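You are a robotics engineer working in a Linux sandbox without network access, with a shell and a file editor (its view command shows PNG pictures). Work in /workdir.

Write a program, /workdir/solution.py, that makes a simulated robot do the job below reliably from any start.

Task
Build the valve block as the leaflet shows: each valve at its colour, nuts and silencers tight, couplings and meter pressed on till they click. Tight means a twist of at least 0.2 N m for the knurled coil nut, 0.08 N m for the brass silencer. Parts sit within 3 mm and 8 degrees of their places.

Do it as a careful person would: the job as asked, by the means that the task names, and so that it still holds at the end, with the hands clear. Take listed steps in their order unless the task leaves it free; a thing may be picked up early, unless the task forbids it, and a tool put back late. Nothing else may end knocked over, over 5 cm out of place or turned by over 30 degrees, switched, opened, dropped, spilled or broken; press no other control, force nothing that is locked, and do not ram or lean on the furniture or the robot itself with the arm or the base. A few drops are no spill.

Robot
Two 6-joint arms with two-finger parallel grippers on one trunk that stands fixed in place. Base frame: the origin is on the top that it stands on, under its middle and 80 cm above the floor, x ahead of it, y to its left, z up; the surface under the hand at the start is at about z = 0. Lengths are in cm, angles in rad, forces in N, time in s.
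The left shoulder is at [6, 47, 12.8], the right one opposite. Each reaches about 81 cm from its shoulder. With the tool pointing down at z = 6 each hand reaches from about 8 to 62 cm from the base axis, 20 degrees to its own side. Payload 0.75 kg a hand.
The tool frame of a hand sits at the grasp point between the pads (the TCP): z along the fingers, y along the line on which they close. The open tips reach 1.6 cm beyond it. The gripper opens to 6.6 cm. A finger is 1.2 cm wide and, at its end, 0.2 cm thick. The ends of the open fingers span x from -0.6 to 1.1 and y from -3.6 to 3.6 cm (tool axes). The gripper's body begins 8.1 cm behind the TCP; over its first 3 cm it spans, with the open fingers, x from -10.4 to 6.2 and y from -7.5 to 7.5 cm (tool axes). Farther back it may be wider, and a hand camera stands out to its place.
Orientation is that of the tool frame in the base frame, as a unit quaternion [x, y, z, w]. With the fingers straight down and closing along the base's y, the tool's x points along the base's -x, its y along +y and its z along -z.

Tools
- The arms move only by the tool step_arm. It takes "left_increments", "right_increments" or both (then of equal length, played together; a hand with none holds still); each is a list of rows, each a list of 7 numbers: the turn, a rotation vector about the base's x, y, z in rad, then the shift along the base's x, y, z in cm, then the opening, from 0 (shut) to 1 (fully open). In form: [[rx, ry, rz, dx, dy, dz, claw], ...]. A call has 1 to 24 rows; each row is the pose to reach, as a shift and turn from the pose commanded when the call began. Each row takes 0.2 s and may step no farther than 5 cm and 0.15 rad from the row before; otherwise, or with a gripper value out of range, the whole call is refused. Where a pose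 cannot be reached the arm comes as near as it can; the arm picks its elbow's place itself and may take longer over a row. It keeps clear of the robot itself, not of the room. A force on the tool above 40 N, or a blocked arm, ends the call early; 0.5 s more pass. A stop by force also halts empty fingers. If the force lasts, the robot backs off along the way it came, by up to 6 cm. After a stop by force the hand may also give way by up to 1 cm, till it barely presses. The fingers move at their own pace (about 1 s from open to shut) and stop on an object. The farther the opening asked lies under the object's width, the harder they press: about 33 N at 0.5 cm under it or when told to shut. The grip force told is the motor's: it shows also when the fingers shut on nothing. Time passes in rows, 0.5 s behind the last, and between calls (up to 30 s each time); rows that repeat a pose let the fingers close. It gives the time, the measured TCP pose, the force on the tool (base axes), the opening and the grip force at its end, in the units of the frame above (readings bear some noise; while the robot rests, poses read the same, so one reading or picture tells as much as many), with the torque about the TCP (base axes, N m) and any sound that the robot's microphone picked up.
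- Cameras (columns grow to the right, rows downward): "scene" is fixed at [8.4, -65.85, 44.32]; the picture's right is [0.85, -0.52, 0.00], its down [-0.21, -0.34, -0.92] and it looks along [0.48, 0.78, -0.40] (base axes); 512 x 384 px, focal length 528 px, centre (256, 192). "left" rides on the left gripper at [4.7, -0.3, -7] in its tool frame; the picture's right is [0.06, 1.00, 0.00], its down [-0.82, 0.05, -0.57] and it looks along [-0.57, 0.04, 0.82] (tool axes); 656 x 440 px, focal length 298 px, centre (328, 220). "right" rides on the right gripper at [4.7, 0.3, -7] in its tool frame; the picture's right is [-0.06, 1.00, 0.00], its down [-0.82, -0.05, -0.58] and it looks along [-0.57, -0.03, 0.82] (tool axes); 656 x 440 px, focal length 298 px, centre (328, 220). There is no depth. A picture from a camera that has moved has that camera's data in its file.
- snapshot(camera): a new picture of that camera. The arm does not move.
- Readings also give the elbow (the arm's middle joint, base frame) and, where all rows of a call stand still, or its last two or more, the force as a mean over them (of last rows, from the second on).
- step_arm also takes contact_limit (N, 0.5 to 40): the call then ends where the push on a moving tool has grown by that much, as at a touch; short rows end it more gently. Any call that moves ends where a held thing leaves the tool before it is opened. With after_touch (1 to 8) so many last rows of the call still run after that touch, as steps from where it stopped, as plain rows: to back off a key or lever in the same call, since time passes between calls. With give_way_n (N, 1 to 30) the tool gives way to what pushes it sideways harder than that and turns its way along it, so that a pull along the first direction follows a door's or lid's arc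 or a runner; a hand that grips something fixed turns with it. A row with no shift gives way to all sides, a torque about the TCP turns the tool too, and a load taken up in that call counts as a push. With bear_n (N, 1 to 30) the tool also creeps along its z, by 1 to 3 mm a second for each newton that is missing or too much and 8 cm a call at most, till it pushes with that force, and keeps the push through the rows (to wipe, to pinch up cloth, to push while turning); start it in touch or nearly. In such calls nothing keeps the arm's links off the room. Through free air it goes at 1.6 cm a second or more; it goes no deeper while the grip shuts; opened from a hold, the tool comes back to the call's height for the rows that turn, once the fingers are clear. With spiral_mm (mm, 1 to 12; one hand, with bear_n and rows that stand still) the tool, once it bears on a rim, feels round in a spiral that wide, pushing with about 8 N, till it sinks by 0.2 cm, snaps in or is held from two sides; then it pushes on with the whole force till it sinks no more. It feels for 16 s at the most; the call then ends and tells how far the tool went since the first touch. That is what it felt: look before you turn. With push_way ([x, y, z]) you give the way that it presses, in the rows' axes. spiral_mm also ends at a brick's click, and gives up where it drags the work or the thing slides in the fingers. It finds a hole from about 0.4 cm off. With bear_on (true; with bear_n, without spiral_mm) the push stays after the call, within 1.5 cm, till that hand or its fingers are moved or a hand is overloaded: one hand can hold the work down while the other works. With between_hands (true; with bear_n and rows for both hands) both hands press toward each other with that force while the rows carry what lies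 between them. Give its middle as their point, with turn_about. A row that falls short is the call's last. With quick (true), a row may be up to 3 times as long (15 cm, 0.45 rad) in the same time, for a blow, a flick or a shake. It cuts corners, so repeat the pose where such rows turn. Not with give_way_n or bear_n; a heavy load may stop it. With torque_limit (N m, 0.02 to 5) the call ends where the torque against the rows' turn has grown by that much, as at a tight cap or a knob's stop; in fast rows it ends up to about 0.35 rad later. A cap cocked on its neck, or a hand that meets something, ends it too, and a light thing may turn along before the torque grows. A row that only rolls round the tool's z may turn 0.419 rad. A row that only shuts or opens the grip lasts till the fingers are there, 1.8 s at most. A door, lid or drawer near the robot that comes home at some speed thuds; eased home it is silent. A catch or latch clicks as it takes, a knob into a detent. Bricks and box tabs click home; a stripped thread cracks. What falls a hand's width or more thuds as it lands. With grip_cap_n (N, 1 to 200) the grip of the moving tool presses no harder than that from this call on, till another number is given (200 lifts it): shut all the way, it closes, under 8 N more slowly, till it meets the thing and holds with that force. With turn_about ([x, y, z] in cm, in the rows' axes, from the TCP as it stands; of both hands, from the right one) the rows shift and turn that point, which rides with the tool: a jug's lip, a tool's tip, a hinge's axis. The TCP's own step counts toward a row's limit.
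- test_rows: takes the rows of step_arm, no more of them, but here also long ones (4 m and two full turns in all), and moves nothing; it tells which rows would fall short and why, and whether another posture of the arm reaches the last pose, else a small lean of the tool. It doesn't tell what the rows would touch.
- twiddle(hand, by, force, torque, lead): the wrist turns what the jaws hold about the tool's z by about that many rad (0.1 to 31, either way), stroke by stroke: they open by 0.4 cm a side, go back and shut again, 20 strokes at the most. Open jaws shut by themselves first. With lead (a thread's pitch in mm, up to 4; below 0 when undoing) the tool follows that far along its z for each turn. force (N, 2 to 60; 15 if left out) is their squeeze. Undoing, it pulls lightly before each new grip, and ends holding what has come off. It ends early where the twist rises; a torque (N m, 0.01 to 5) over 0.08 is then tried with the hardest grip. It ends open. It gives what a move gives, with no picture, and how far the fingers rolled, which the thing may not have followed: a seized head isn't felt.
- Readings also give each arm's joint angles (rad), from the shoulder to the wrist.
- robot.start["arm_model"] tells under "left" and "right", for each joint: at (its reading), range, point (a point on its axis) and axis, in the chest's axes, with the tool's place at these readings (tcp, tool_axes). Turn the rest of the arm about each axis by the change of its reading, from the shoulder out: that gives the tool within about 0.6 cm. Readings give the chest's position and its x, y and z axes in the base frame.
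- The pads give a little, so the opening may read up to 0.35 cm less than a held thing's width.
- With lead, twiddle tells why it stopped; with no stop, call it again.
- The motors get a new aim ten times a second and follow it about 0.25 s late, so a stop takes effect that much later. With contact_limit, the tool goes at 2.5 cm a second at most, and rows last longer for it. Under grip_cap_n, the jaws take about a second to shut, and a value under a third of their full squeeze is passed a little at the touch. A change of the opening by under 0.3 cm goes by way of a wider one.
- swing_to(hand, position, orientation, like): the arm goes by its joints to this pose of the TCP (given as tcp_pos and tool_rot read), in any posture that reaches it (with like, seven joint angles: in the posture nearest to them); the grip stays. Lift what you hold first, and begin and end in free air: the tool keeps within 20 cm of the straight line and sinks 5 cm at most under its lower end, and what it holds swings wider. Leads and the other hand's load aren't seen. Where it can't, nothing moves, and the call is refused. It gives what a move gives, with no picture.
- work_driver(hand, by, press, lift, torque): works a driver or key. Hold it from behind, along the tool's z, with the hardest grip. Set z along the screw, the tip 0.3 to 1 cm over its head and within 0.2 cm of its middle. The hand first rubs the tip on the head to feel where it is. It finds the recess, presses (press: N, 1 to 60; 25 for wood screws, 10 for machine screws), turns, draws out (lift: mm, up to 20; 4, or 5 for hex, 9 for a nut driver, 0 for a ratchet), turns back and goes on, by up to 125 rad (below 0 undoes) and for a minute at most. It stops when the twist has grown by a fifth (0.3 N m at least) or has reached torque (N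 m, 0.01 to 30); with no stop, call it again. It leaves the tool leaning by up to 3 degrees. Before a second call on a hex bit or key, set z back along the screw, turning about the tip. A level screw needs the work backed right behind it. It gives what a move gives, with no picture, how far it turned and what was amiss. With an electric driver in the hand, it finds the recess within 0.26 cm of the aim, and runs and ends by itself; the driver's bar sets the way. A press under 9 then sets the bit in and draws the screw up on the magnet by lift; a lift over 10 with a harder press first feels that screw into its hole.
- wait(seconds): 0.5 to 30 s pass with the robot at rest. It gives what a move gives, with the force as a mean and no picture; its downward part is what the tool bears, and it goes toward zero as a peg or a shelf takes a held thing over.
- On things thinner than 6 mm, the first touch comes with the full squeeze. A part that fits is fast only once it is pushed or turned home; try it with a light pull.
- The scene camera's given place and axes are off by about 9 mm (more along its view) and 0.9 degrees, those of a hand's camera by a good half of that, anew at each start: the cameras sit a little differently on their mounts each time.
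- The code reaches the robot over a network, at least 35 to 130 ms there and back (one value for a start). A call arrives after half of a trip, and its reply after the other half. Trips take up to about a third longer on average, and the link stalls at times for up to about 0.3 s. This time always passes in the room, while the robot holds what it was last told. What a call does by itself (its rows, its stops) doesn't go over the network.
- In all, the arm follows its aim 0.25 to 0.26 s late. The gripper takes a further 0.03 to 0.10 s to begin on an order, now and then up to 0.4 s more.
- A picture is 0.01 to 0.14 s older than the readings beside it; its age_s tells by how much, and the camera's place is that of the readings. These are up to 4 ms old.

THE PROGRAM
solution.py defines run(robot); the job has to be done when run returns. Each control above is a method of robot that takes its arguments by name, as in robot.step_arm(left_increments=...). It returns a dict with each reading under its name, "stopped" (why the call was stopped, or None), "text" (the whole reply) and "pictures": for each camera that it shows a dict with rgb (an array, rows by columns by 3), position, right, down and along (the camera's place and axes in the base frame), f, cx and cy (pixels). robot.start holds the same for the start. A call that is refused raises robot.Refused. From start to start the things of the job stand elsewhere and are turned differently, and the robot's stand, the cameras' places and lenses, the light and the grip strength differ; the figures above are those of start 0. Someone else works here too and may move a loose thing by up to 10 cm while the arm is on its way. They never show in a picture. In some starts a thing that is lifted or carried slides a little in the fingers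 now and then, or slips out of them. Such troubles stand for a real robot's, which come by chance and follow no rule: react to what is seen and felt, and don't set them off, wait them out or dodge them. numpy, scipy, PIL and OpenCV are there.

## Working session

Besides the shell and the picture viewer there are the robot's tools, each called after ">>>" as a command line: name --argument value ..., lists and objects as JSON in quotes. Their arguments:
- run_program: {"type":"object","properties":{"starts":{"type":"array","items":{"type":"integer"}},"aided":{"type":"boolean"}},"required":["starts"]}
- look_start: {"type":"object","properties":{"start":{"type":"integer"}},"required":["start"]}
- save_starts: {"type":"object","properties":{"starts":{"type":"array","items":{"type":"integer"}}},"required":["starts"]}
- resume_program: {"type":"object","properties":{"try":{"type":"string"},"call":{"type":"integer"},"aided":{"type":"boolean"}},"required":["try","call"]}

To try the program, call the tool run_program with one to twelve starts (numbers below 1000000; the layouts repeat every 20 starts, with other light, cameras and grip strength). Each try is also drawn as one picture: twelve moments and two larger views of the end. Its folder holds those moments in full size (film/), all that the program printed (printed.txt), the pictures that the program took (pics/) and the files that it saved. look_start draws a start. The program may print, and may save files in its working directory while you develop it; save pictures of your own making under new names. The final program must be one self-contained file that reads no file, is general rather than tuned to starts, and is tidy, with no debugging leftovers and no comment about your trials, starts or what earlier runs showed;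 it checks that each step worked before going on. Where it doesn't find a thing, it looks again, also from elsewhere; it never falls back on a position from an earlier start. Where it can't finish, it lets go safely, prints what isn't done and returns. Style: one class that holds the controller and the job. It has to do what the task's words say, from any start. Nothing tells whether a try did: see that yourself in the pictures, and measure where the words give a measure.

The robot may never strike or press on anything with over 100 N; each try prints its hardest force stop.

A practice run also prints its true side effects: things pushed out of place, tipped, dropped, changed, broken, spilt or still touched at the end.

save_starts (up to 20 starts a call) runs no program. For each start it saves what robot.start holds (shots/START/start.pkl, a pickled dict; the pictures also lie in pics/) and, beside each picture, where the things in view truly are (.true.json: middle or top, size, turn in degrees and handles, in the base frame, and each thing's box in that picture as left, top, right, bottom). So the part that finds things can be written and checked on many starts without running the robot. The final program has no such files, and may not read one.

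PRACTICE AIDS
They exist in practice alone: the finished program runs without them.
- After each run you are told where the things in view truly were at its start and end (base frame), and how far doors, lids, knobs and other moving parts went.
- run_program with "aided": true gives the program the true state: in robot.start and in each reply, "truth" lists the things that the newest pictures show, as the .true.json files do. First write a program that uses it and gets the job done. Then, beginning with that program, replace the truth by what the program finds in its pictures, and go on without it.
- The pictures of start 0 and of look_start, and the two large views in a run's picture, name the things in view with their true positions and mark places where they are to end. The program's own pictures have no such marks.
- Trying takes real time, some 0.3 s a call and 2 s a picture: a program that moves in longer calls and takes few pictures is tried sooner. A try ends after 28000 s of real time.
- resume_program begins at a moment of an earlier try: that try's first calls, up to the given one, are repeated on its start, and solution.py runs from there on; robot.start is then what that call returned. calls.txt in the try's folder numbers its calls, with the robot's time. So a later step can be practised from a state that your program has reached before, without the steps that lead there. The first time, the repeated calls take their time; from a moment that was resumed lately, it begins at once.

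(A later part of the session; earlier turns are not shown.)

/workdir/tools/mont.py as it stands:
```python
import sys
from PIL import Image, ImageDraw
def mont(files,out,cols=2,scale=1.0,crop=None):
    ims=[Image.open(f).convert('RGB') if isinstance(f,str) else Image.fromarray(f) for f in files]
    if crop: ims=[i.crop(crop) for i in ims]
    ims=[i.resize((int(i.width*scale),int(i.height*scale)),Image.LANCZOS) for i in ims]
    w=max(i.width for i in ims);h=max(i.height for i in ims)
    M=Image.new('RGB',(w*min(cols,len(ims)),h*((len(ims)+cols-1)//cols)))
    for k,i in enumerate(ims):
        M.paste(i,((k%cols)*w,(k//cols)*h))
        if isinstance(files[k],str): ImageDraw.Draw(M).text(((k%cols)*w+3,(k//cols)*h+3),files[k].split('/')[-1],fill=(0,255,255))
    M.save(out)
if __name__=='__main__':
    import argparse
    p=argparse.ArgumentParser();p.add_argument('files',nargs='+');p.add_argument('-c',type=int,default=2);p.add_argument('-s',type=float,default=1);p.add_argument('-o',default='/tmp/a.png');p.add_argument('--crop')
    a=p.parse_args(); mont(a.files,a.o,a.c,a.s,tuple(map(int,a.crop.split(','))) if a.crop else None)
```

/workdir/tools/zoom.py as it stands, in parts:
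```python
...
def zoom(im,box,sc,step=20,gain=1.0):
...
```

```bash
cd /workdir; ls -la . dev tools runs; cat solution.py; cat dev/basic.py
```

```text
.:
total 36
drwxr-xr-x  8 agent agent 4096 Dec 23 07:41 .
drwxr-xr-x 22 root  root  4096 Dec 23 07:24 ..
drwxr-xr-x  3 agent agent 4096 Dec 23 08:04 dev
drwxr-xr-x  2 agent agent 4096 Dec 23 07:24 pics
drwxr-xr-x 19 agent agent 4096 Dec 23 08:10 runs
drwxr-xr-x 22 agent agent 4096 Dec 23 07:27 shots
-rw-r--r--  1 agent agent 1095 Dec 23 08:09 solution.py
drwxr-xr-x  3 agent agent 4096 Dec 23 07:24 start0
drwxr-xr-x  2 agent agent 4096 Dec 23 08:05 tools

dev:
total 28
drwxr-xr-x 3 agent agent 4096 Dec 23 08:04 .
drwxr-xr-x 8 agent agent 4096 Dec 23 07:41 ..
drwxr-xr-x 2 agent agent 4096 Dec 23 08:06 __pycache__
-rw-r--r-- 1 agent agent 2152 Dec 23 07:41 basic.py
-rw-r--r-- 1 agent agent 1315 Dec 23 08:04 kin0.py
-rw-r--r-- 1 agent agent 4575 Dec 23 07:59 vis0.py

runs:
total 76
drwxr-xr-x 19 agent agent 4096 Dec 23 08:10 .
drwxr-xr-x  8 agent agent 4096 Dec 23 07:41 ..
drwxr-xr-x  3 agent agent 4096 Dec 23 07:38 002_start2
drwxr-xr-x  4 agent agent 4096 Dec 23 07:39 003_start0
drwxr-xr-x  4 agent agent 4096 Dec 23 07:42 004_start0
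drwxr-xr-x  4 agent agent 4096 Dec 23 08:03 005_start0
drwxr-xr-x  4 agent agent 4096 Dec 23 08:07 006_start0
drwxr-xr-x  4 agent agent 4096 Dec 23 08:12 007_start100
drwxr-xr-x  4 agent agent 4096 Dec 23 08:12 007_start101
drwxr-xr-x  4 agent agent 4096 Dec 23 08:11 007_start102
drwxr-xr-x  4 agent agent 4096 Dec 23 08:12 007_start103
drwxr-xr-x  4 agent agent 4096 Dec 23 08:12 007_start104
drwxr-xr-x  4 agent agent 4096 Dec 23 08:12 007_start105
drwxr-xr-x  4 agent agent 4096 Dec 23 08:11 007_start106
drwxr-xr-x  4 agent agent 4096 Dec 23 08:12 007_start107
drwxr-xr-x  4 agent agent 4096 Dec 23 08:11 007_start108
drwxr-xr-x  4 agent agent 4096 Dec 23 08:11 007_start109
drwxr-xr-x  4 agent agent 4096 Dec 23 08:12 007_start110
drwxr-xr-x  4 agent agent 4096 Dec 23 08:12 007_start111

tools:
total 48
drwxr-xr-x 2 agent agent 4096 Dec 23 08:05 .
drwxr-xr-x 8 agent agent 4096 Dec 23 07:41 ..
-rw-r--r-- 1 agent agent 2897 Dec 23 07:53 ba0.py
-rw-r--r-- 1 agent agent 2878 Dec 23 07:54 ba1.py
-rw-r--r-- 1 agent agent 1860 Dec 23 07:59 ba2.py
-rw-r--r-- 1 agent agent 1418 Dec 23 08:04 kin1.py
-rw-r--r-- 1 agent agent 1100 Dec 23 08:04 kin2.py
-rw-r--r-- 1 agent agent  862 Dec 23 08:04 kin3.py
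-rw-r--r-- 1 agent agent 1589 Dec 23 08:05 kin4.py
-rw-r--r-- 1 agent agent 1043 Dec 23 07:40 mont.py
-rw-r--r-- 1 agent agent  641 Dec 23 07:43 showlog.py
-rw-r--r-- 1 agent agent  968 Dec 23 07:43 zoom.py
import sys; sys.path.insert(0,'/workdir/dev')
from basic import *
from kin0 import *
def run(robot):
    a=A(robot); a.verbose=False
    g=np.array(sorted([t['centre'] for t in robot.start['truth'] if 'gasket' in t['name']],key=lambda c:c[1])[1])
    M=np.array([g[0]-12.1,g[1]-19.5,4.5]); print(M)
    for h,s in(('left',1),('right',-1)): a.go(h,[22,s*38,25],DOWN,v=4.5)
    for h,s in(('left',1),('right',-1)):
        for x,y,pi in((17,30,0),(29,30,0),(41,30,12),(38,13,15),(29,10,0),(17,9,0)):
            a.go(h,[x,s*y,23],ori(0,pi),v=4.5); a.snap(h,'survey')
        for yaw,pi,ro,dist in((0,0,0,24),(0,28,0,21),(50,0,0,22),(0,10,-25,26),(-55,0,0,21),(-90,30,0,28),(-135,0,0,22),(0,0,0,19)):
            R=ori(s*yaw,pi,s*ro); m=R.as_matrix(); ray=m@[-.2,0,.98]
            p=M+[-2,0,0]-ray*dist-m@[4.7,0,-7]; p[2]=max(p[2],16.5)
            w=p-m[:,2]*20-[6,s*47,12.8]; mx=np.sqrt(57.5**2-w[2]**2); d=np.hypot(*w[:2])
            if d>mx: p[:2]-=w[:2]*(1-mx/d)
            a.go(h,p,R,v=4.5,g=.4 if dist==19 else 1); a.snap(h,'calib')
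        a.go(h,[22,s*38,25],DOWN,1,v=4.5)
    a.save()
import numpy as np, time, os, pickle
from scipy.spatial.transform import Rotation as Rot
DOWN=Rot.from_quat([0,1,0,0])
def ori(yaw=0,pitch=0,roll=0):
    "yaw about z; pitch>0: fingers point forward (camera looks more level)"
    return Rot.from_euler('z',yaw,degrees=True)*Rot.from_euler('y',-pitch,degrees=True)*Rot.from_euler('x',roll,degrees=True)*DOWN
class A:
    def __init__(s,robot):
        s.r=robot; s.last=robot.start
        s.p={h:np.array(robot.start[h+'_tcp_pos']) for h in('left','right')}
        s.R={h:Rot.from_quat(robot.start[h+'_tool_rot']) for h in('left','right')}
        s.g={'left':1,'right':1}; s.log=[]; s.verbose=True
    def go(s,h,p,R=None,g=None,hold=1,v=3,**kw):
        p=np.array(p,float); g=s.g[h] if g is None else g; R=s.R[h] if R is None else R
        while True:
            d=p-s.p[h]; rv=(R*s.R[h].inv()).as_rotvec()
            n=max(1,int(np.ceil(max(np.linalg.norm(d)/v,np.linalg.norm(rv)/0.13))))
            m=min(n,24-hold)
            rows=[list(rv*k/n)+list(d*k/n)+[g] for k in range(1,m+1)]
            if m==n: rows+= [rows[-1]]*hold
            o=s.r.step_arm(**{h+'_increments':[[float(v) for v in r] for r in rows]},**kw)
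            s.p[h]=s.p[h]+d*m/n; s.R[h]=Rot.from_rotvec(rv*m/n)*s.R[h]; s.g[h]=g; s.last=o
            if m==n or o['stopped']: break
        e=(Rot.from_quat(o[h+'_tool_rot'])*R.inv()).as_rotvec()
        if s.verbose: print(h,'t',o['t'],'cmd',np.round(p,2),'err',np.round(np.array(o[h+'_tcp_pos'])-p,2),np.round(np.degrees(e),1),'F',o[h+'_ft_force'],'w',o[h+'_grip_width'],o['stopped'] or '')
        extra=[l for l in o['text'].split('\n') if not l.startswith(('left_','right_','chest','t:','left joints','right joints'))]
        if extra: print('   >>',extra)
        return o
    def snap(s,c,tag=''):
        o=s.r.snapshot(camera=c)
        s.log.append(dict(cam=c,tag=tag,pic=o['pictures'][c],read={k:v for k,v in s.last.items() if k not in('pictures','truth')},truth=o.get('truth'),cmd={h:(s.p[h].copy(),s.R[h].as_quat()) for h in s.p}))
        return o['pictures'][c]
    def save(s):
        pickle.dump(dict(start=s.r.start,log=s.log),open('log.pkl','wb'))
```

```bash
cd /workdir; cat dev/vis0.py; cat dev/kin0.py; cat tools/ba1.py; cat tools/showlog.py
```

```text
import numpy as np, cv2
from scipy.spatial import ConvexHull
from scipy.spatial.transform import Rotation as Rot
CH=dict(any=(0,0,0),red=(1,-.7,-.3),yellow=(.5,.5,-1),blue=(-1,0,1),green=(-.8,1,-.2),brass=(.7,.3,-1),dark=(-.4,-.4,-.4),light=(.4,.4,.4))
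def T_(R=np.eye(3),t=(0,0,0)):
    T=np.eye(4);T[:3,:3]=R;T[:3,3]=t;return T
def ap(T,X): return X@T[:3,:3].T+T[:3,3]
inv=np.linalg.inv
def ring(r,z,x=0,y=0,n=32,ph=0):
    a=ph+np.arange(n)*2*np.pi/n; return np.c_[x+r*np.cos(a),y+r*np.sin(a),np.full(n,float(z))]
def rect(x0,x1,y0,y1,z): return np.array([[x0,y0,z],[x1,y0,z],[x1,y1,z],[x0,y1,z]],float)
def campose(p): return T_(np.array([p['right'],p['down'],p['along']]).T,p['position'])
def ortho(T):
    T=T.copy(); T[:3,:3]=Rot.from_matrix(T[:3,:3]).as_matrix(); return T
F,CX,CY=297.8,327.5,219.5
def proj(c): return c[...,:2]/np.maximum(c[...,2:],.3)*F+[CX,CY]
_pl={}
def planes(V):
    k=V.tobytes()
    if k not in _pl: _pl[k]=np.unique(np.round(ConvexHull(V).equations,5),axis=0)
    return _pl[k]
def hidden(eq,eye,X,m=0.03):
    d=X-eye; a=eq[:,:3]@eye+eq[:,3]+m; b=d@eq[:,:3].T
    with np.errstate(all='ignore'): t=-a/b
    lo=np.where(b<0,t,0).max(1); hi=np.where(b>0,t,1).min(1)
    return (lo<hi)&(lo<.995)
def samples(model,C,step=3,occ=True):
    """model: list of (kind, verts, chan, weight); C: object->camera. returns index pairs so that dims can be varied"""
    out=[]; eye=inv(C)[:3,3]
    for k,(kind,V,ch,w) in enumerate(model):
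        c=ap(C,V)
        if kind=='face':
            n=np.cross(V[1]-V[0],V[2]-V[1]); n/=np.linalg.norm(n); d=eye-V[0]
            if n@d<.15*np.linalg.norm(d): continue
        if c[:,2].min()<1: continue
        u=proj(c); h=cv2.convexHull(u.astype(np.float32),returnPoints=False).ravel()
        a,b=h,np.roll(h,-1); ln=np.linalg.norm(u[b]-u[a],axis=1); cum=np.r_[0,np.cumsum(ln)]
        s=np.arange(step/2,cum[-1],step); i=np.searchsorted(cum,s)-1; f=(s-cum[i])/ln[i]
        t=(u[b]-u[a])[i]/ln[i,None]; nr=np.c_[t[:,1],-t[:,0]]
        f=f*c[a[i],2]/(f*c[a[i],2]+(1-f)*c[b[i],2])
        X=V[a[i]]+f[:,None]*(V[b[i]]-V[a[i]])
        nr*=np.sign(np.sum(nr*(proj(ap(C,X))-u.mean(0)),1))[:,None]
        ok=np.ones(len(X),bool)
        if len(V)==4: ok&=np.minimum(s-cum[i],cum[i+1]-s)>1.2
        out.append(np.c_[np.full(len(X),k),a[i],b[i],f,X,nr,np.tile(CH[ch],(len(X),1)),np.full(len(X),w)][ok])
    S=np.vstack(out); ok=np.ones(len(S),bool)
    for k,(kind,V,ch,w) in enumerate(model):
        if kind=='body' and occ: ok&=~hidden(planes(V),eye,S[:,4:7],-.02)|(S[:,0]==k)|(k==0)
    u=proj(ap(C,S[:,4:7])); ok&=(u[:,0]>4)&(u[:,0]<651)&(u[:,1]>4)&(u[:,1]<435)&(S[:,12]>0)
    return S[ok]
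def measure(img,u,nr,ch,reach):
    s=np.arange(-reach-1,reach+1.01,.5); t=np.c_[-nr[:,1],nr[:,0]]; prof=0
    for k in(-1,0,1):
        p=(u[:,None]+s[None,:,None]*nr[:,None]+k*t[:,None]).astype(np.float32)
        prof=prof+cv2.remap(img,p[...,0],p[...,1],cv2.INTER_LINEAR,borderMode=cv2.BORDER_REPLICATE)/3
    g=(prof[:,2:]-prof[:,:-2]); s=s[1:-1]
    sc=np.where(np.any(ch!=0,1)[:,None],-np.einsum('nsc,nc->ns',g,ch),np.linalg.norm(g,axis=2)*.6)
    pk=(sc[:,1:-1]>=sc[:,2:])&(sc[:,1:-1]>sc[:,:-2])
    v=np.where(pk,sc[:,1:-1]*np.exp(-.5*(s[1:-1]/(reach*.8))**2),-1); i=v.argmax(1)+1; n=np.arange(len(u))
    a,b,c=sc[n,i-1],sc[n,i],sc[n,i+1]
    off=s[i]+.5*np.clip(.5*(a-c)/np.minimum(a-2*b+c,-1e-6),-.5,.5)
    return off,np.where(v.max(1)>0,b,0)
def prep(rgb): return cv2.GaussianBlur(rgb.astype(np.float32),(0,0),.7)
def fit(img,model,C,reaches=(10,6,4,3,2,2),mask=None):
    for r in reaches:
        S=samples(model,C); X=S[:,4:7]; nr=S[:,7:9]; u=proj(ap(C,X))
        off,st=measure(img,u,nr,S[:,9:12],r); w0=S[:,12]*np.clip((st-2)/8,0,1)
        if mask is not None: w0=w0*~mask[u[:,1].astype(int),u[:,0].astype(int)]
        tgt=np.sum(u*nr,1)+off
        for it in range(5):
            c=ap(C,X); e=tgt-np.sum(proj(c)*nr,1)
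            g=np.c_[nr*F/c[:,2:],-F*np.sum(nr*c[:,:2],1)/c[:,2]**2]@C[:3,:3]
            J=np.c_[np.cross(X,g),g]; sg=max(.4,r/(2+it)); w=w0/(1+(e/sg)**2)**2
            d=np.linalg.solve(J.T@(J*w[:,None])+np.diag([300]*3+[1]*3),J.T@(w*e))
            C=C@T_(Rot.from_rotvec(d[:3]).as_matrix(),d[3:])
    return C,dict(S=S,tgt=tgt,w0=w0,e=e,u=u,w=w)
def draw(rgb,C,info,sc=3):
    im=cv2.resize(rgb,None,fx=sc,fy=sc,interpolation=cv2.INTER_CUBIC)
    for u,e,w in zip(proj(ap(C,info['S'][:,4:7])),info['e'],info['w0']):
        cv2.circle(im,(int((u[0]+.5)*sc),int((u[1]+.5)*sc)),1,(0,255,0) if abs(e)<.8 and w>0 else (255,0,255) if w>0 else (0,120,255),-1)
    return im
import numpy as np
from scipy.spatial.transform import Rotation as Rot
from vis0 import T_,inv
class Kin:
    def __init__(s,start,h):
        m=start['arm_model'][h]; I=[0,1,3,4,5,6]
        s.q0=np.array(m['at'])[I]; s.ax=np.array(m['axis'])[I]; s.ax/=np.linalg.norm(s.ax,axis=1)[:,None]
        s.pt=np.array(m['point'])[I]+start['chest position']; s.rng=np.array(m['range'])[I]
        s.T0=T_(Rot.from_matrix(np.array(m['tool_axes']).T).as_matrix(),np.array(m['tcp'])+start['chest position'])
    def fk(s,q,jac=False):
        T=np.eye(4); A=[];P=[]
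        for a,p,d in zip(s.ax,s.pt,q-s.q0):
            A.append(T[:3,:3]@a); P.append(T[:3,:3]@p+T[:3,3])
            R=Rot.from_rotvec(a*d).as_matrix(); T=T@T_(R,p-R@p)
        T=T@s.T0
        if not jac: return T
        A=np.array(A);P=np.array(P)
        return T,np.c_[A,np.cross(A,T[:3,3]-P)].T,A,P
    def ik(s,T,q,n=20):
        q=q.copy()
        for _ in range(n):
            C,J,_,_=s.fk(q,True); e=np.r_[Rot.from_matrix(T[:3,:3]@C[:3,:3].T).as_rotvec(),T[:3,3]-C[:3,3]]
            q+=np.clip(np.linalg.solve(J,e),-.3,.3)
            if abs(e).max()<1e-6: break
        return q
def rq(read,h): return np.array(read[h+'_joint angles'])[[0,1,3,4,5,6]]
def rT(read,h): return T_(Rot.from_quat(read[h+'_tool_rot']).as_matrix(),read[h+'_tcp_pos'])
import sys,pickle; sys.path.insert(0,'dev')
from vis0 import *
from scipy.optimize import least_squares
L=pickle.load(open('runs/004_start0/log.pkl','rb'))['log']
P={'x0': -4.97, 'x1': 2.41, 'y0': -11.65, 'y1': 11.63, 'H': 1.75, 'mx': -2.32, 'mw': 0.21, 'ml': 1.27, 'nx': -3.85, 'nh': 1.25, 'gx': -1.27, 'gy': 9.82, 'sy': -9.85, 's1': -3.42, 's2': 0.88, 'sh': 0.76, 'st': 5.84, 'dx': 1.15, 'dh': 1.1, 'lz0': -1.58, 'lz1': -0.29, 'll': 1.75, 'hh': 0.25,'hr':.7,'nr':.3,'sr':.38,'tr':.33,'tr2':.36,'th':5.1,'dr':.17,'mz':0.01,'lx':-5}
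T=5.8; P={k:v*T/5 for k,v in P.items()}; K=list(P)
def model(p):
    g=type('o',(),p); M=[('body',np.r_[rect(g.x0,g.x1,g.y0,g.y1,0),rect(g.x0,g.x1,g.y0,g.y1,-g.H)],'any',.05),('face',rect(g.x0,g.x1,g.y0,g.y1,0),'any',.2)]
    def nip(x,y):
        return [('body',np.r_[ring(g.hr,0,x,y,6),ring(g.hr,g.hh,x,y,6)],'brass',1),('body',np.r_[ring(g.nr,g.hh,x,y),ring(g.nr,g.nh-.2,x,y),ring(g.nr*.6,g.nh,x,y)],'brass',1)]
    for k,c in zip((-1,0,1),('red','yellow','blue')):
        y=k*T
        M+=[('face',rect(g.mx-g.mw,g.mx+g.mw,y-g.ml,y+g.ml,g.mz),c,1),('face',np.array([[g.lx,y-g.ll,g.lz0],[g.lx,y-g.ll,g.lz1],[g.lx,y+g.ll,g.lz1],[g.lx,y+g.ll,g.lz0]]),c,1)]
        M+=nip(g.nx,y)+[('body',np.r_[ring(g.tr,0,0,y),ring(g.tr,g.th,0,y)],'any',.5),('body',np.r_[ring(g.tr2,g.th,0,y),ring(g.tr2,g.st-.1,0,y),ring(g.tr2-.1,g.st,0,y)],'any',.5),('body',np.r_[ring(g.dr,0,g.dx,y),ring(g.dr,g.dh,g.dx,y)],'any',.5)]
    M+=nip(g.gx,g.gy)
    for x in(g.s1,g.s2): M+=[('body',np.r_[ring(g.sr,0,x,g.sy),ring(g.sr,g.sh-.08,x,g.sy),ring(g.sr-.08,g.sh,x,g.sy)],'brass',1)]
    return M
def fmask(cam):
    ims=np.array([l['pic']['rgb'] for l in L if l['cam']==cam]).astype(float).mean(3)
    m=np.percentile(ims,75,axis=0)<75; m[:150]=0
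    return cv2.dilate(m.astype(np.uint8),np.ones((9,9)))>0
masks={c:fmask(c) for c in('left','right')}
if __name__=='__main__':
  W=T_(t=(34.5,4.0,4.3))
  # per view: coarse start from the colour marks' neighbourhood, by random restarts
  Cs=[];rng=np.random.default_rng(0);E={}
  for i,l in enumerate(L):
    img=prep(l['pic']['rgb']); C0=inv(ortho(campose(l['pic'])))@W; best=None
    if l['cam'] in E: base=[E[l['cam']](C0)]
    else: base=[C0]
    for k in range(40):
        C=base[0] if k==0 else (base[0] if k%2 else C0)@T_(Rot.from_rotvec(rng.normal(0,.02,3)).as_matrix(),rng.normal(0,.8,3))
        try: C,inf=fit(img,model(P),C,(20,10,5,3,2),masks[l['cam']])
        except Exception as e: continue
        sg=np.any(inf['S'][:,9:12]!=0,1)&~masks[l['cam']][inf['u'][:,1].astype(int),inf['u'][:,0].astype(int)]
        q=np.sum((inf['w0']*(abs(inf['e'])<1))[sg])/max(sg.sum(),100)
        if best is None or q>best[0]: best=(q,C)
        if q>.7: break
    Cs.append(best[1]); D=inv(C0)@best[1]; E[l['cam']]=lambda C,D=D:C@D
    print(i,k,round(best[0],2),flush=True)
  pickle.dump(Cs,open('/tmp/Cs.pkl','wb'))
import sys,pickle; sys.path.insert(0,'/workdir/tools')
from mont import mont
import cv2,numpy as np
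L=pickle.load(open(sys.argv[1]+'/log.pkl','rb'))['log']
idx=eval(sys.argv[2]); cols=int(sys.argv[3]); sc=float(sys.argv[4])
crop=tuple(map(int,sys.argv[5].split(','))) if len(sys.argv)>5 else None
ims=[]
for i in idx:
    im=np.ascontiguousarray(L[i]['pic']['rgb']).copy()
    if crop: im=im[crop[1]:crop[3],crop[0]:crop[2]].copy()
    im=cv2.resize(im,None,fx=sc,fy=sc,interpolation=cv2.INTER_CUBIC if sc>1 else cv2.INTER_AREA)
    cv2.putText(im,f"{i} {L[i]['tag']}",(3,14),0,0.5,(0,255,255),1); ims.append(im)
mont(ims,'/tmp/a.png',cols)
```

```bash
cd /workdir; python tools/showlog.py runs/007_start102 "[0,1,2,3,4,5]" 2 1; cp /tmp/a.png /tmp/b.png; python tools/showlog.py runs/007_start102 "[14,15,16,17,18,19]" 2 1; cat tools/mont.py tools/zoom.py tools/kin4.py tools/ba2.py; ls start0/pics
```

```text
import sys
from PIL import Image, ImageDraw
def mont(files,out,cols=2,scale=1.0,crop=None):
    ims=[Image.open(f).convert('RGB') if isinstance(f,str) else Image.fromarray(f) for f in files]
    if crop: ims=[i.crop(crop) for i in ims]
    ims=[i.resize((int(i.width*scale),int(i.height*scale)),Image.LANCZOS) for i in ims]
    w=max(i.width for i in ims);h=max(i.height for i in ims)
    M=Image.new('RGB',(w*min(cols,len(ims)),h*((len(ims)+cols-1)//cols)))
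    for k,i in enumerate(ims):
        M.paste(i,((k%cols)*w,(k//cols)*h))
        if isinstance(files[k],str): ImageDraw.Draw(M).text(((k%cols)*w+3,(k//cols)*h+3),files[k].split('/')[-1],fill=(0,255,255))
    M.save(out)
if __name__=='__main__':
    import argparse
    p=argparse.ArgumentParser();p.add_argument('files',nargs='+');p.add_argument('-c',type=int,default=2);p.add_argument('-s',type=float,default=1);p.add_argument('-o',default='/tmp/a.png');p.add_argument('--crop')
    a=p.parse_args(); mont(a.files,a.o,a.c,a.s,tuple(map(int,a.crop.split(','))) if a.crop else None)
import sys,pickle,cv2,numpy as np
def zoom(im,box,sc,step=20,gain=1.0):
    x0,y0,x1,y1=box
    c=np.clip(im[y0:y1,x0:x1].astype(float)*gain,0,255).astype(np.uint8)
    c=cv2.resize(c,None,fx=sc,fy=sc,interpolation=cv2.INTER_CUBIC)
    if step:
      for x in range((x0//step+1)*step,x1,step):
        X=int((x-x0+.5)*sc); cv2.line(c,(X,0),(X,8),(0,255,255)); cv2.putText(c,str(x),(X-12,20),0,0.4,(0,255,255))
      for y in range((y0//step+1)*step,y1,step):
        Y=int((y-y0+.5)*sc); cv2.line(c,(0,Y),(8,Y),(0,255,255)); cv2.putText(c,str(y),(10,Y+4),0,0.4,(0,255,255))
    return c
if __name__=='__main__':
    L=pickle.load(open(sys.argv[1]+'/log.pkl','rb'))['log']
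    outs=[]
    for a in sys.argv[3:]:
        v=list(map(int,a.split(','))); outs.append(zoom(L[v[0]]['pic']['rgb'],v[1:],float(sys.argv[2])))
    W=max(o.shape[1] for o in outs)
    o=np.vstack([np.pad(o,((0,0),(0,W-o.shape[1]),(0,0))) for o in outs])
    cv2.imwrite('/tmp/a.png',o[...,::-1])
import sys,pickle; sys.path.insert(0,'dev')
from vis0 import *; from kin0 import *
from scipy.optimize import least_squares
np.set_printoptions(precision=2,suppress=True,linewidth=220)
D=pickle.load(open('runs/004_start0/log.pkl','rb')); L=D['log']; Cs=pickle.load(open('/tmp/Cs6.pkl','rb'))
W=T_(t=(35,5,4.5))
def ex(v): return T_(Rot.from_rotvec(v[:3]).as_matrix(),v[3:])
def grav(K,q):
    T,J,A,P=K.fk(q,True); pts=[(P[1]+P[2])/2,(P[2]+P[4])/2,(P[4]+T[:3,3])/2+ T[:3,:3]@[-.5,0,0]]; ms=[.8,.9,.9]; tau=np.zeros(6)
    for j in range(6):
        for k,(p,m) in enumerate(zip(pts,ms)):
            if j<=(1,3,5)[k]: tau[j]+=A[j]@np.cross(p-P[j],[0,0,-9.81*m])/100
    return tau
for h in('left','right'):
    K=Kin(D['start'],h); I=[i for i,l in enumerate(L) if l['cam']==h]
    X=ortho(np.median([inv(rT(L[i]['read'],h))@ortho(campose(L[i]['pic'])) for i in I],0))
    Q=[K.ik(ortho(campose(L[i]['pic']))@inv(X),rq(L[i]['read'],h)) for i in I]; G=[grav(K,q) for q in Q]
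    for mode in(0,1):
      def res(x):
        r=[]
        for i,q,g in zip(I,Q,G):
            c=K.fk(q+x[:6]+mode*x[12:18]*g)@X@ex(x[6:12]); t=W@inv(Cs[i]); c=c@inv(X); t=t@inv(X)
            r+=[Rot.from_matrix(t[:3,:3]@c[:3,:3].T).as_rotvec()*57.3/3,t[:3,3]-c[:3,3]]
        return np.r_[np.concatenate(r),x[:6]*.5,x[6:9]*5,x[9:12]*.1,x[12:]*2]
      s=least_squares(res,np.zeros(18),loss='soft_l1',f_scale=.05); x=s.x
      print(h,'off',np.degrees(x[:6]),'he',np.degrees(x[6:9]),x[9:12],'k',np.degrees(x[12:]),'cost',s.cost)
    for i,r,g in zip(I,s.fun[:6*len(I)].reshape(-1,6),G): print(i,r[:3]*3,r[3:],g)
import sys; sys.path.insert(0,'tools')
from ba1 import *
from mont import mont
Cs=pickle.load(open('/tmp/Cs.pkl','rb')); imgs=[prep(l['pic']['rgb']) for l in L]
x=np.array(list(P.values()))
for rnd in range(8):
    M=model(dict(zip(K,x))); infs=[]
    dM=[model(dict(zip(K,x+np.eye(len(x))[j]*1e-3))) for j in range(len(x))]
    off=np.cumsum([0]+[len(m[1]) for m in M]); V=np.vstack([m[1] for m in M]); dV=np.stack([(np.vstack([m[1] for m in d])-V)/1e-3 for d in dM],2)
    H=np.eye(len(x))*1.;b=np.zeros(len(x)); es=[]
    for i,l in enumerate(L):
        Cs[i],f=fit(imgs[i],M,Cs[i],(4,3) if rnd<4 else (2.5,2),masks[l['cam']]); infs.append(f); C=Cs[i]; S=f['S']
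        X=S[:,4:7];nr=S[:,7:9];c=ap(C,X);e=f['tgt']-np.sum(proj(c)*nr,1); w=f['w0']/(1+(e/(1.5 if rnd<4 else .7))**2)**2
        g=np.c_[nr*F/c[:,2:],-F*np.sum(nr*c[:,:2],1)/c[:,2]**2]@C[:3,:3]; J=np.c_[np.cross(X,g),g]
        k=S[:,0].astype(int); dX=dV[off[k]+S[:,1].astype(int)]*(1-S[:,3,None,None])+dV[off[k]+S[:,2].astype(int)]*S[:,3,None,None]
        B=np.einsum('ni,nij->nj',g,dX); A=np.linalg.inv(J.T@(J*w[:,None])); JB=J.T@(B*w[:,None])
        H+=B.T@(B*w[:,None])-JB.T@A@JB; b+=B.T@(w*e)-JB.T@A@(J.T@(w*e)); es.append(np.median(abs(e[f['w0']>.5])))
    j=K.index('mz');H[j,j]+=1e7
    x=x+np.linalg.solve(H,b); print(rnd,np.round(np.mean(es),3))
P=dict(zip(K,np.round(x,3).tolist())); print(P); print(np.round(es,2))
pickle.dump((P,Cs),open('/tmp/ba2.pkl','wb'))
mont([draw(L[i]['pic']['rgb'],Cs[i],infs[i],2)[:600] for i in(1,7,13,17,26,32)],'/tmp/a.png',2,.75)
# scale from the read positions
for cam in('left','right'):
    I=[i for i,l in enumerate(L) if l['cam']==cam]
    a=np.array([inv(Cs[i])[:3,3] for i in I]); r=np.array([L[i]['pic']['position'] for i in I])
    a0=a-a.mean(0);r0=r-r.mean(0); print(cam,'scale',np.sum(a0*r0)/np.sum(a0*a0),'origin',r.mean(0)-a.mean(0))
000_left.json
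000_left.png
000_right.json
000_right.png
000_scene.json
000_scene.png
```

View /tmp/b.png

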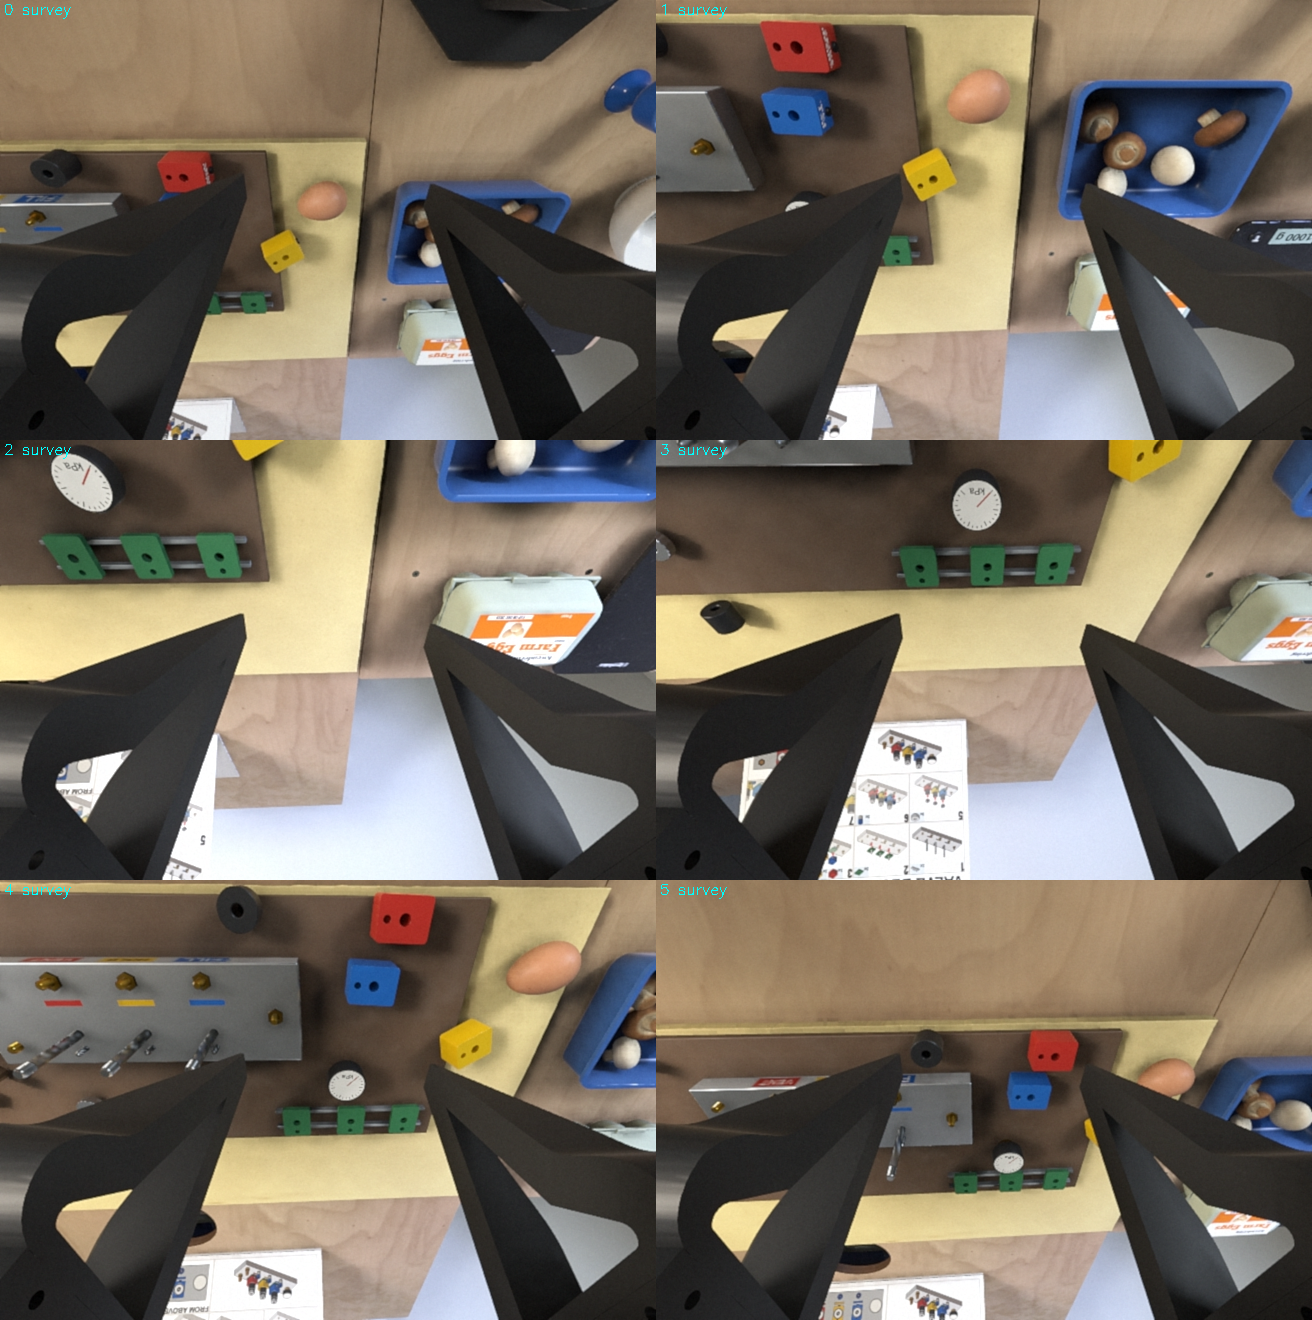

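View /tmp/a.png

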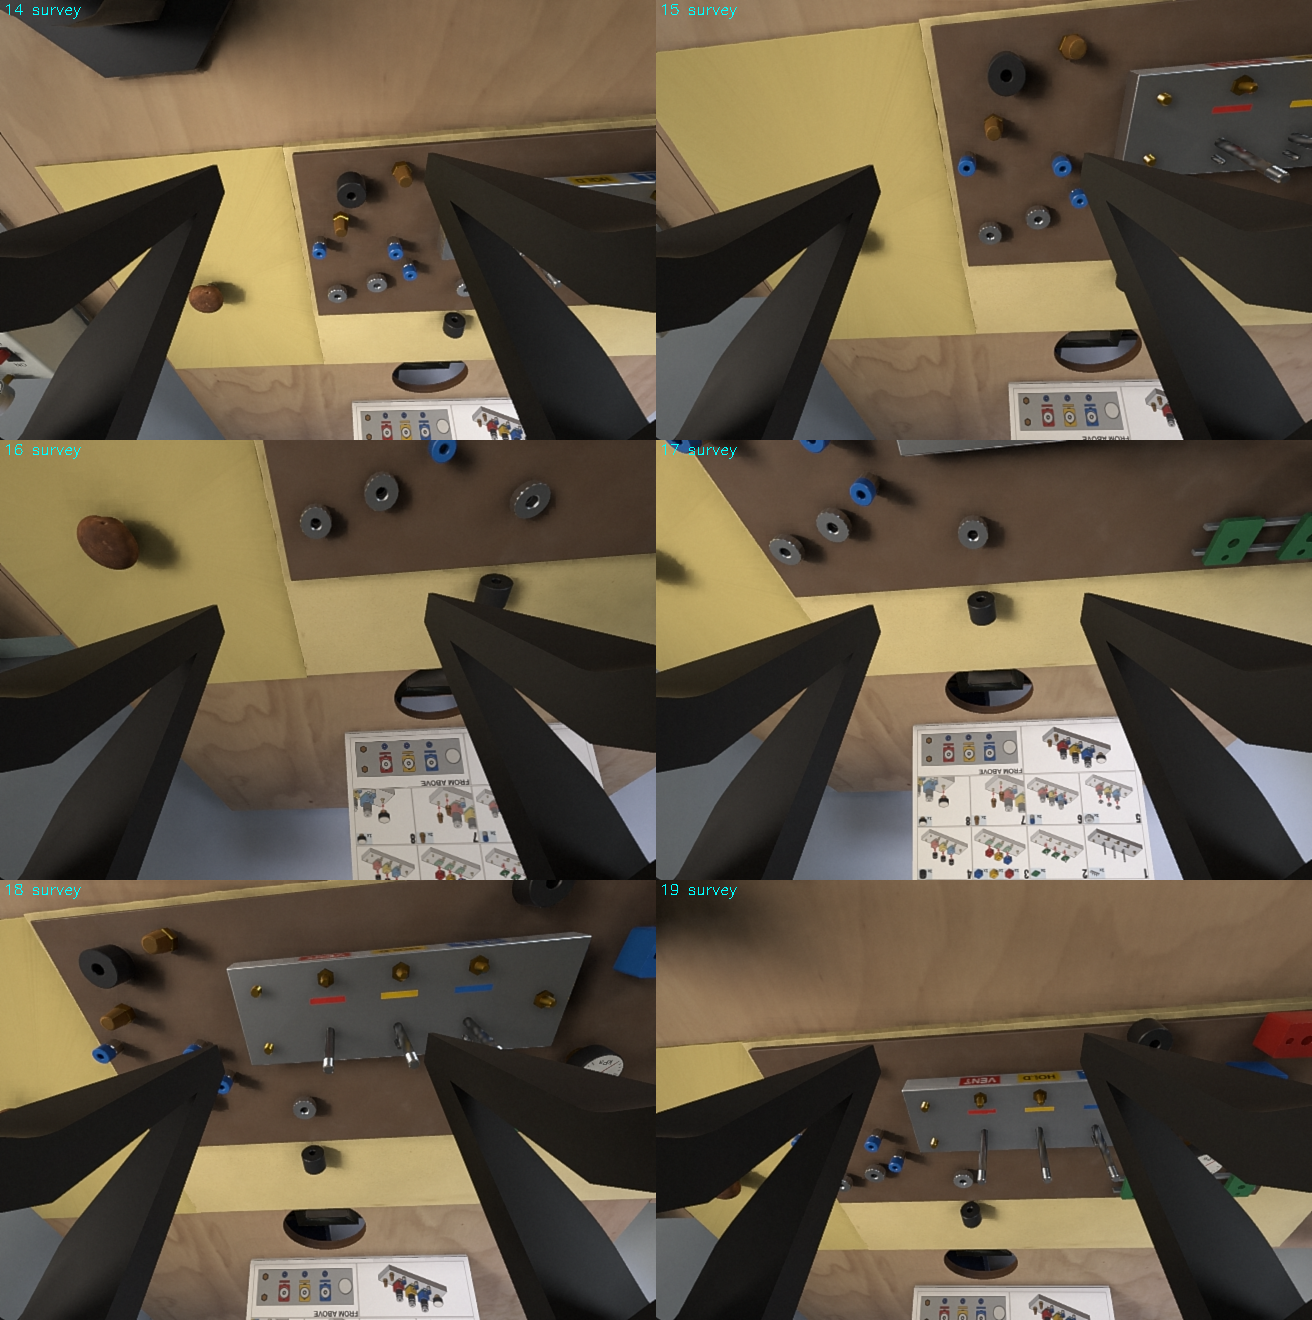

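View /workdir/start0/pics/000_scene.png

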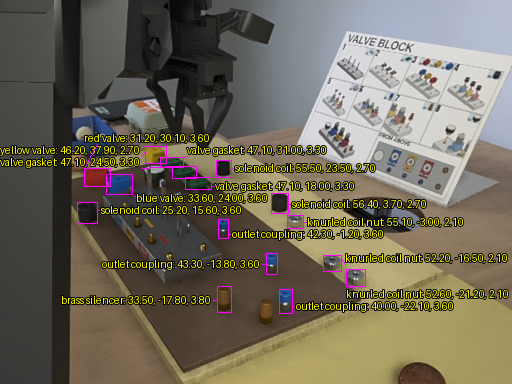

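```bash
cd /workdir; cat > tools/f0.py <<'E'
import pickle,sys,cv2,numpy as np
sys.path.insert(0,'tools'); from zoom import zoom
L=pickle.load(open('runs/005_start0/log.pkl','rb'))['log']
ims=[]
for i in (20,22,23):
    im=(255*(L[i]['pic']['rgb']/255.)**.6).astype(np.uint8); print(L[i]['read']['right_grip_width'])
    ims.append(zoom(im,(0,130,656,440),2,40))
cv2.imwrite('/tmp/a.png',np.vstack(ims)[...,::-1])
E
python tools/f0.py
```

```text
6.59
3.3
1.6
```

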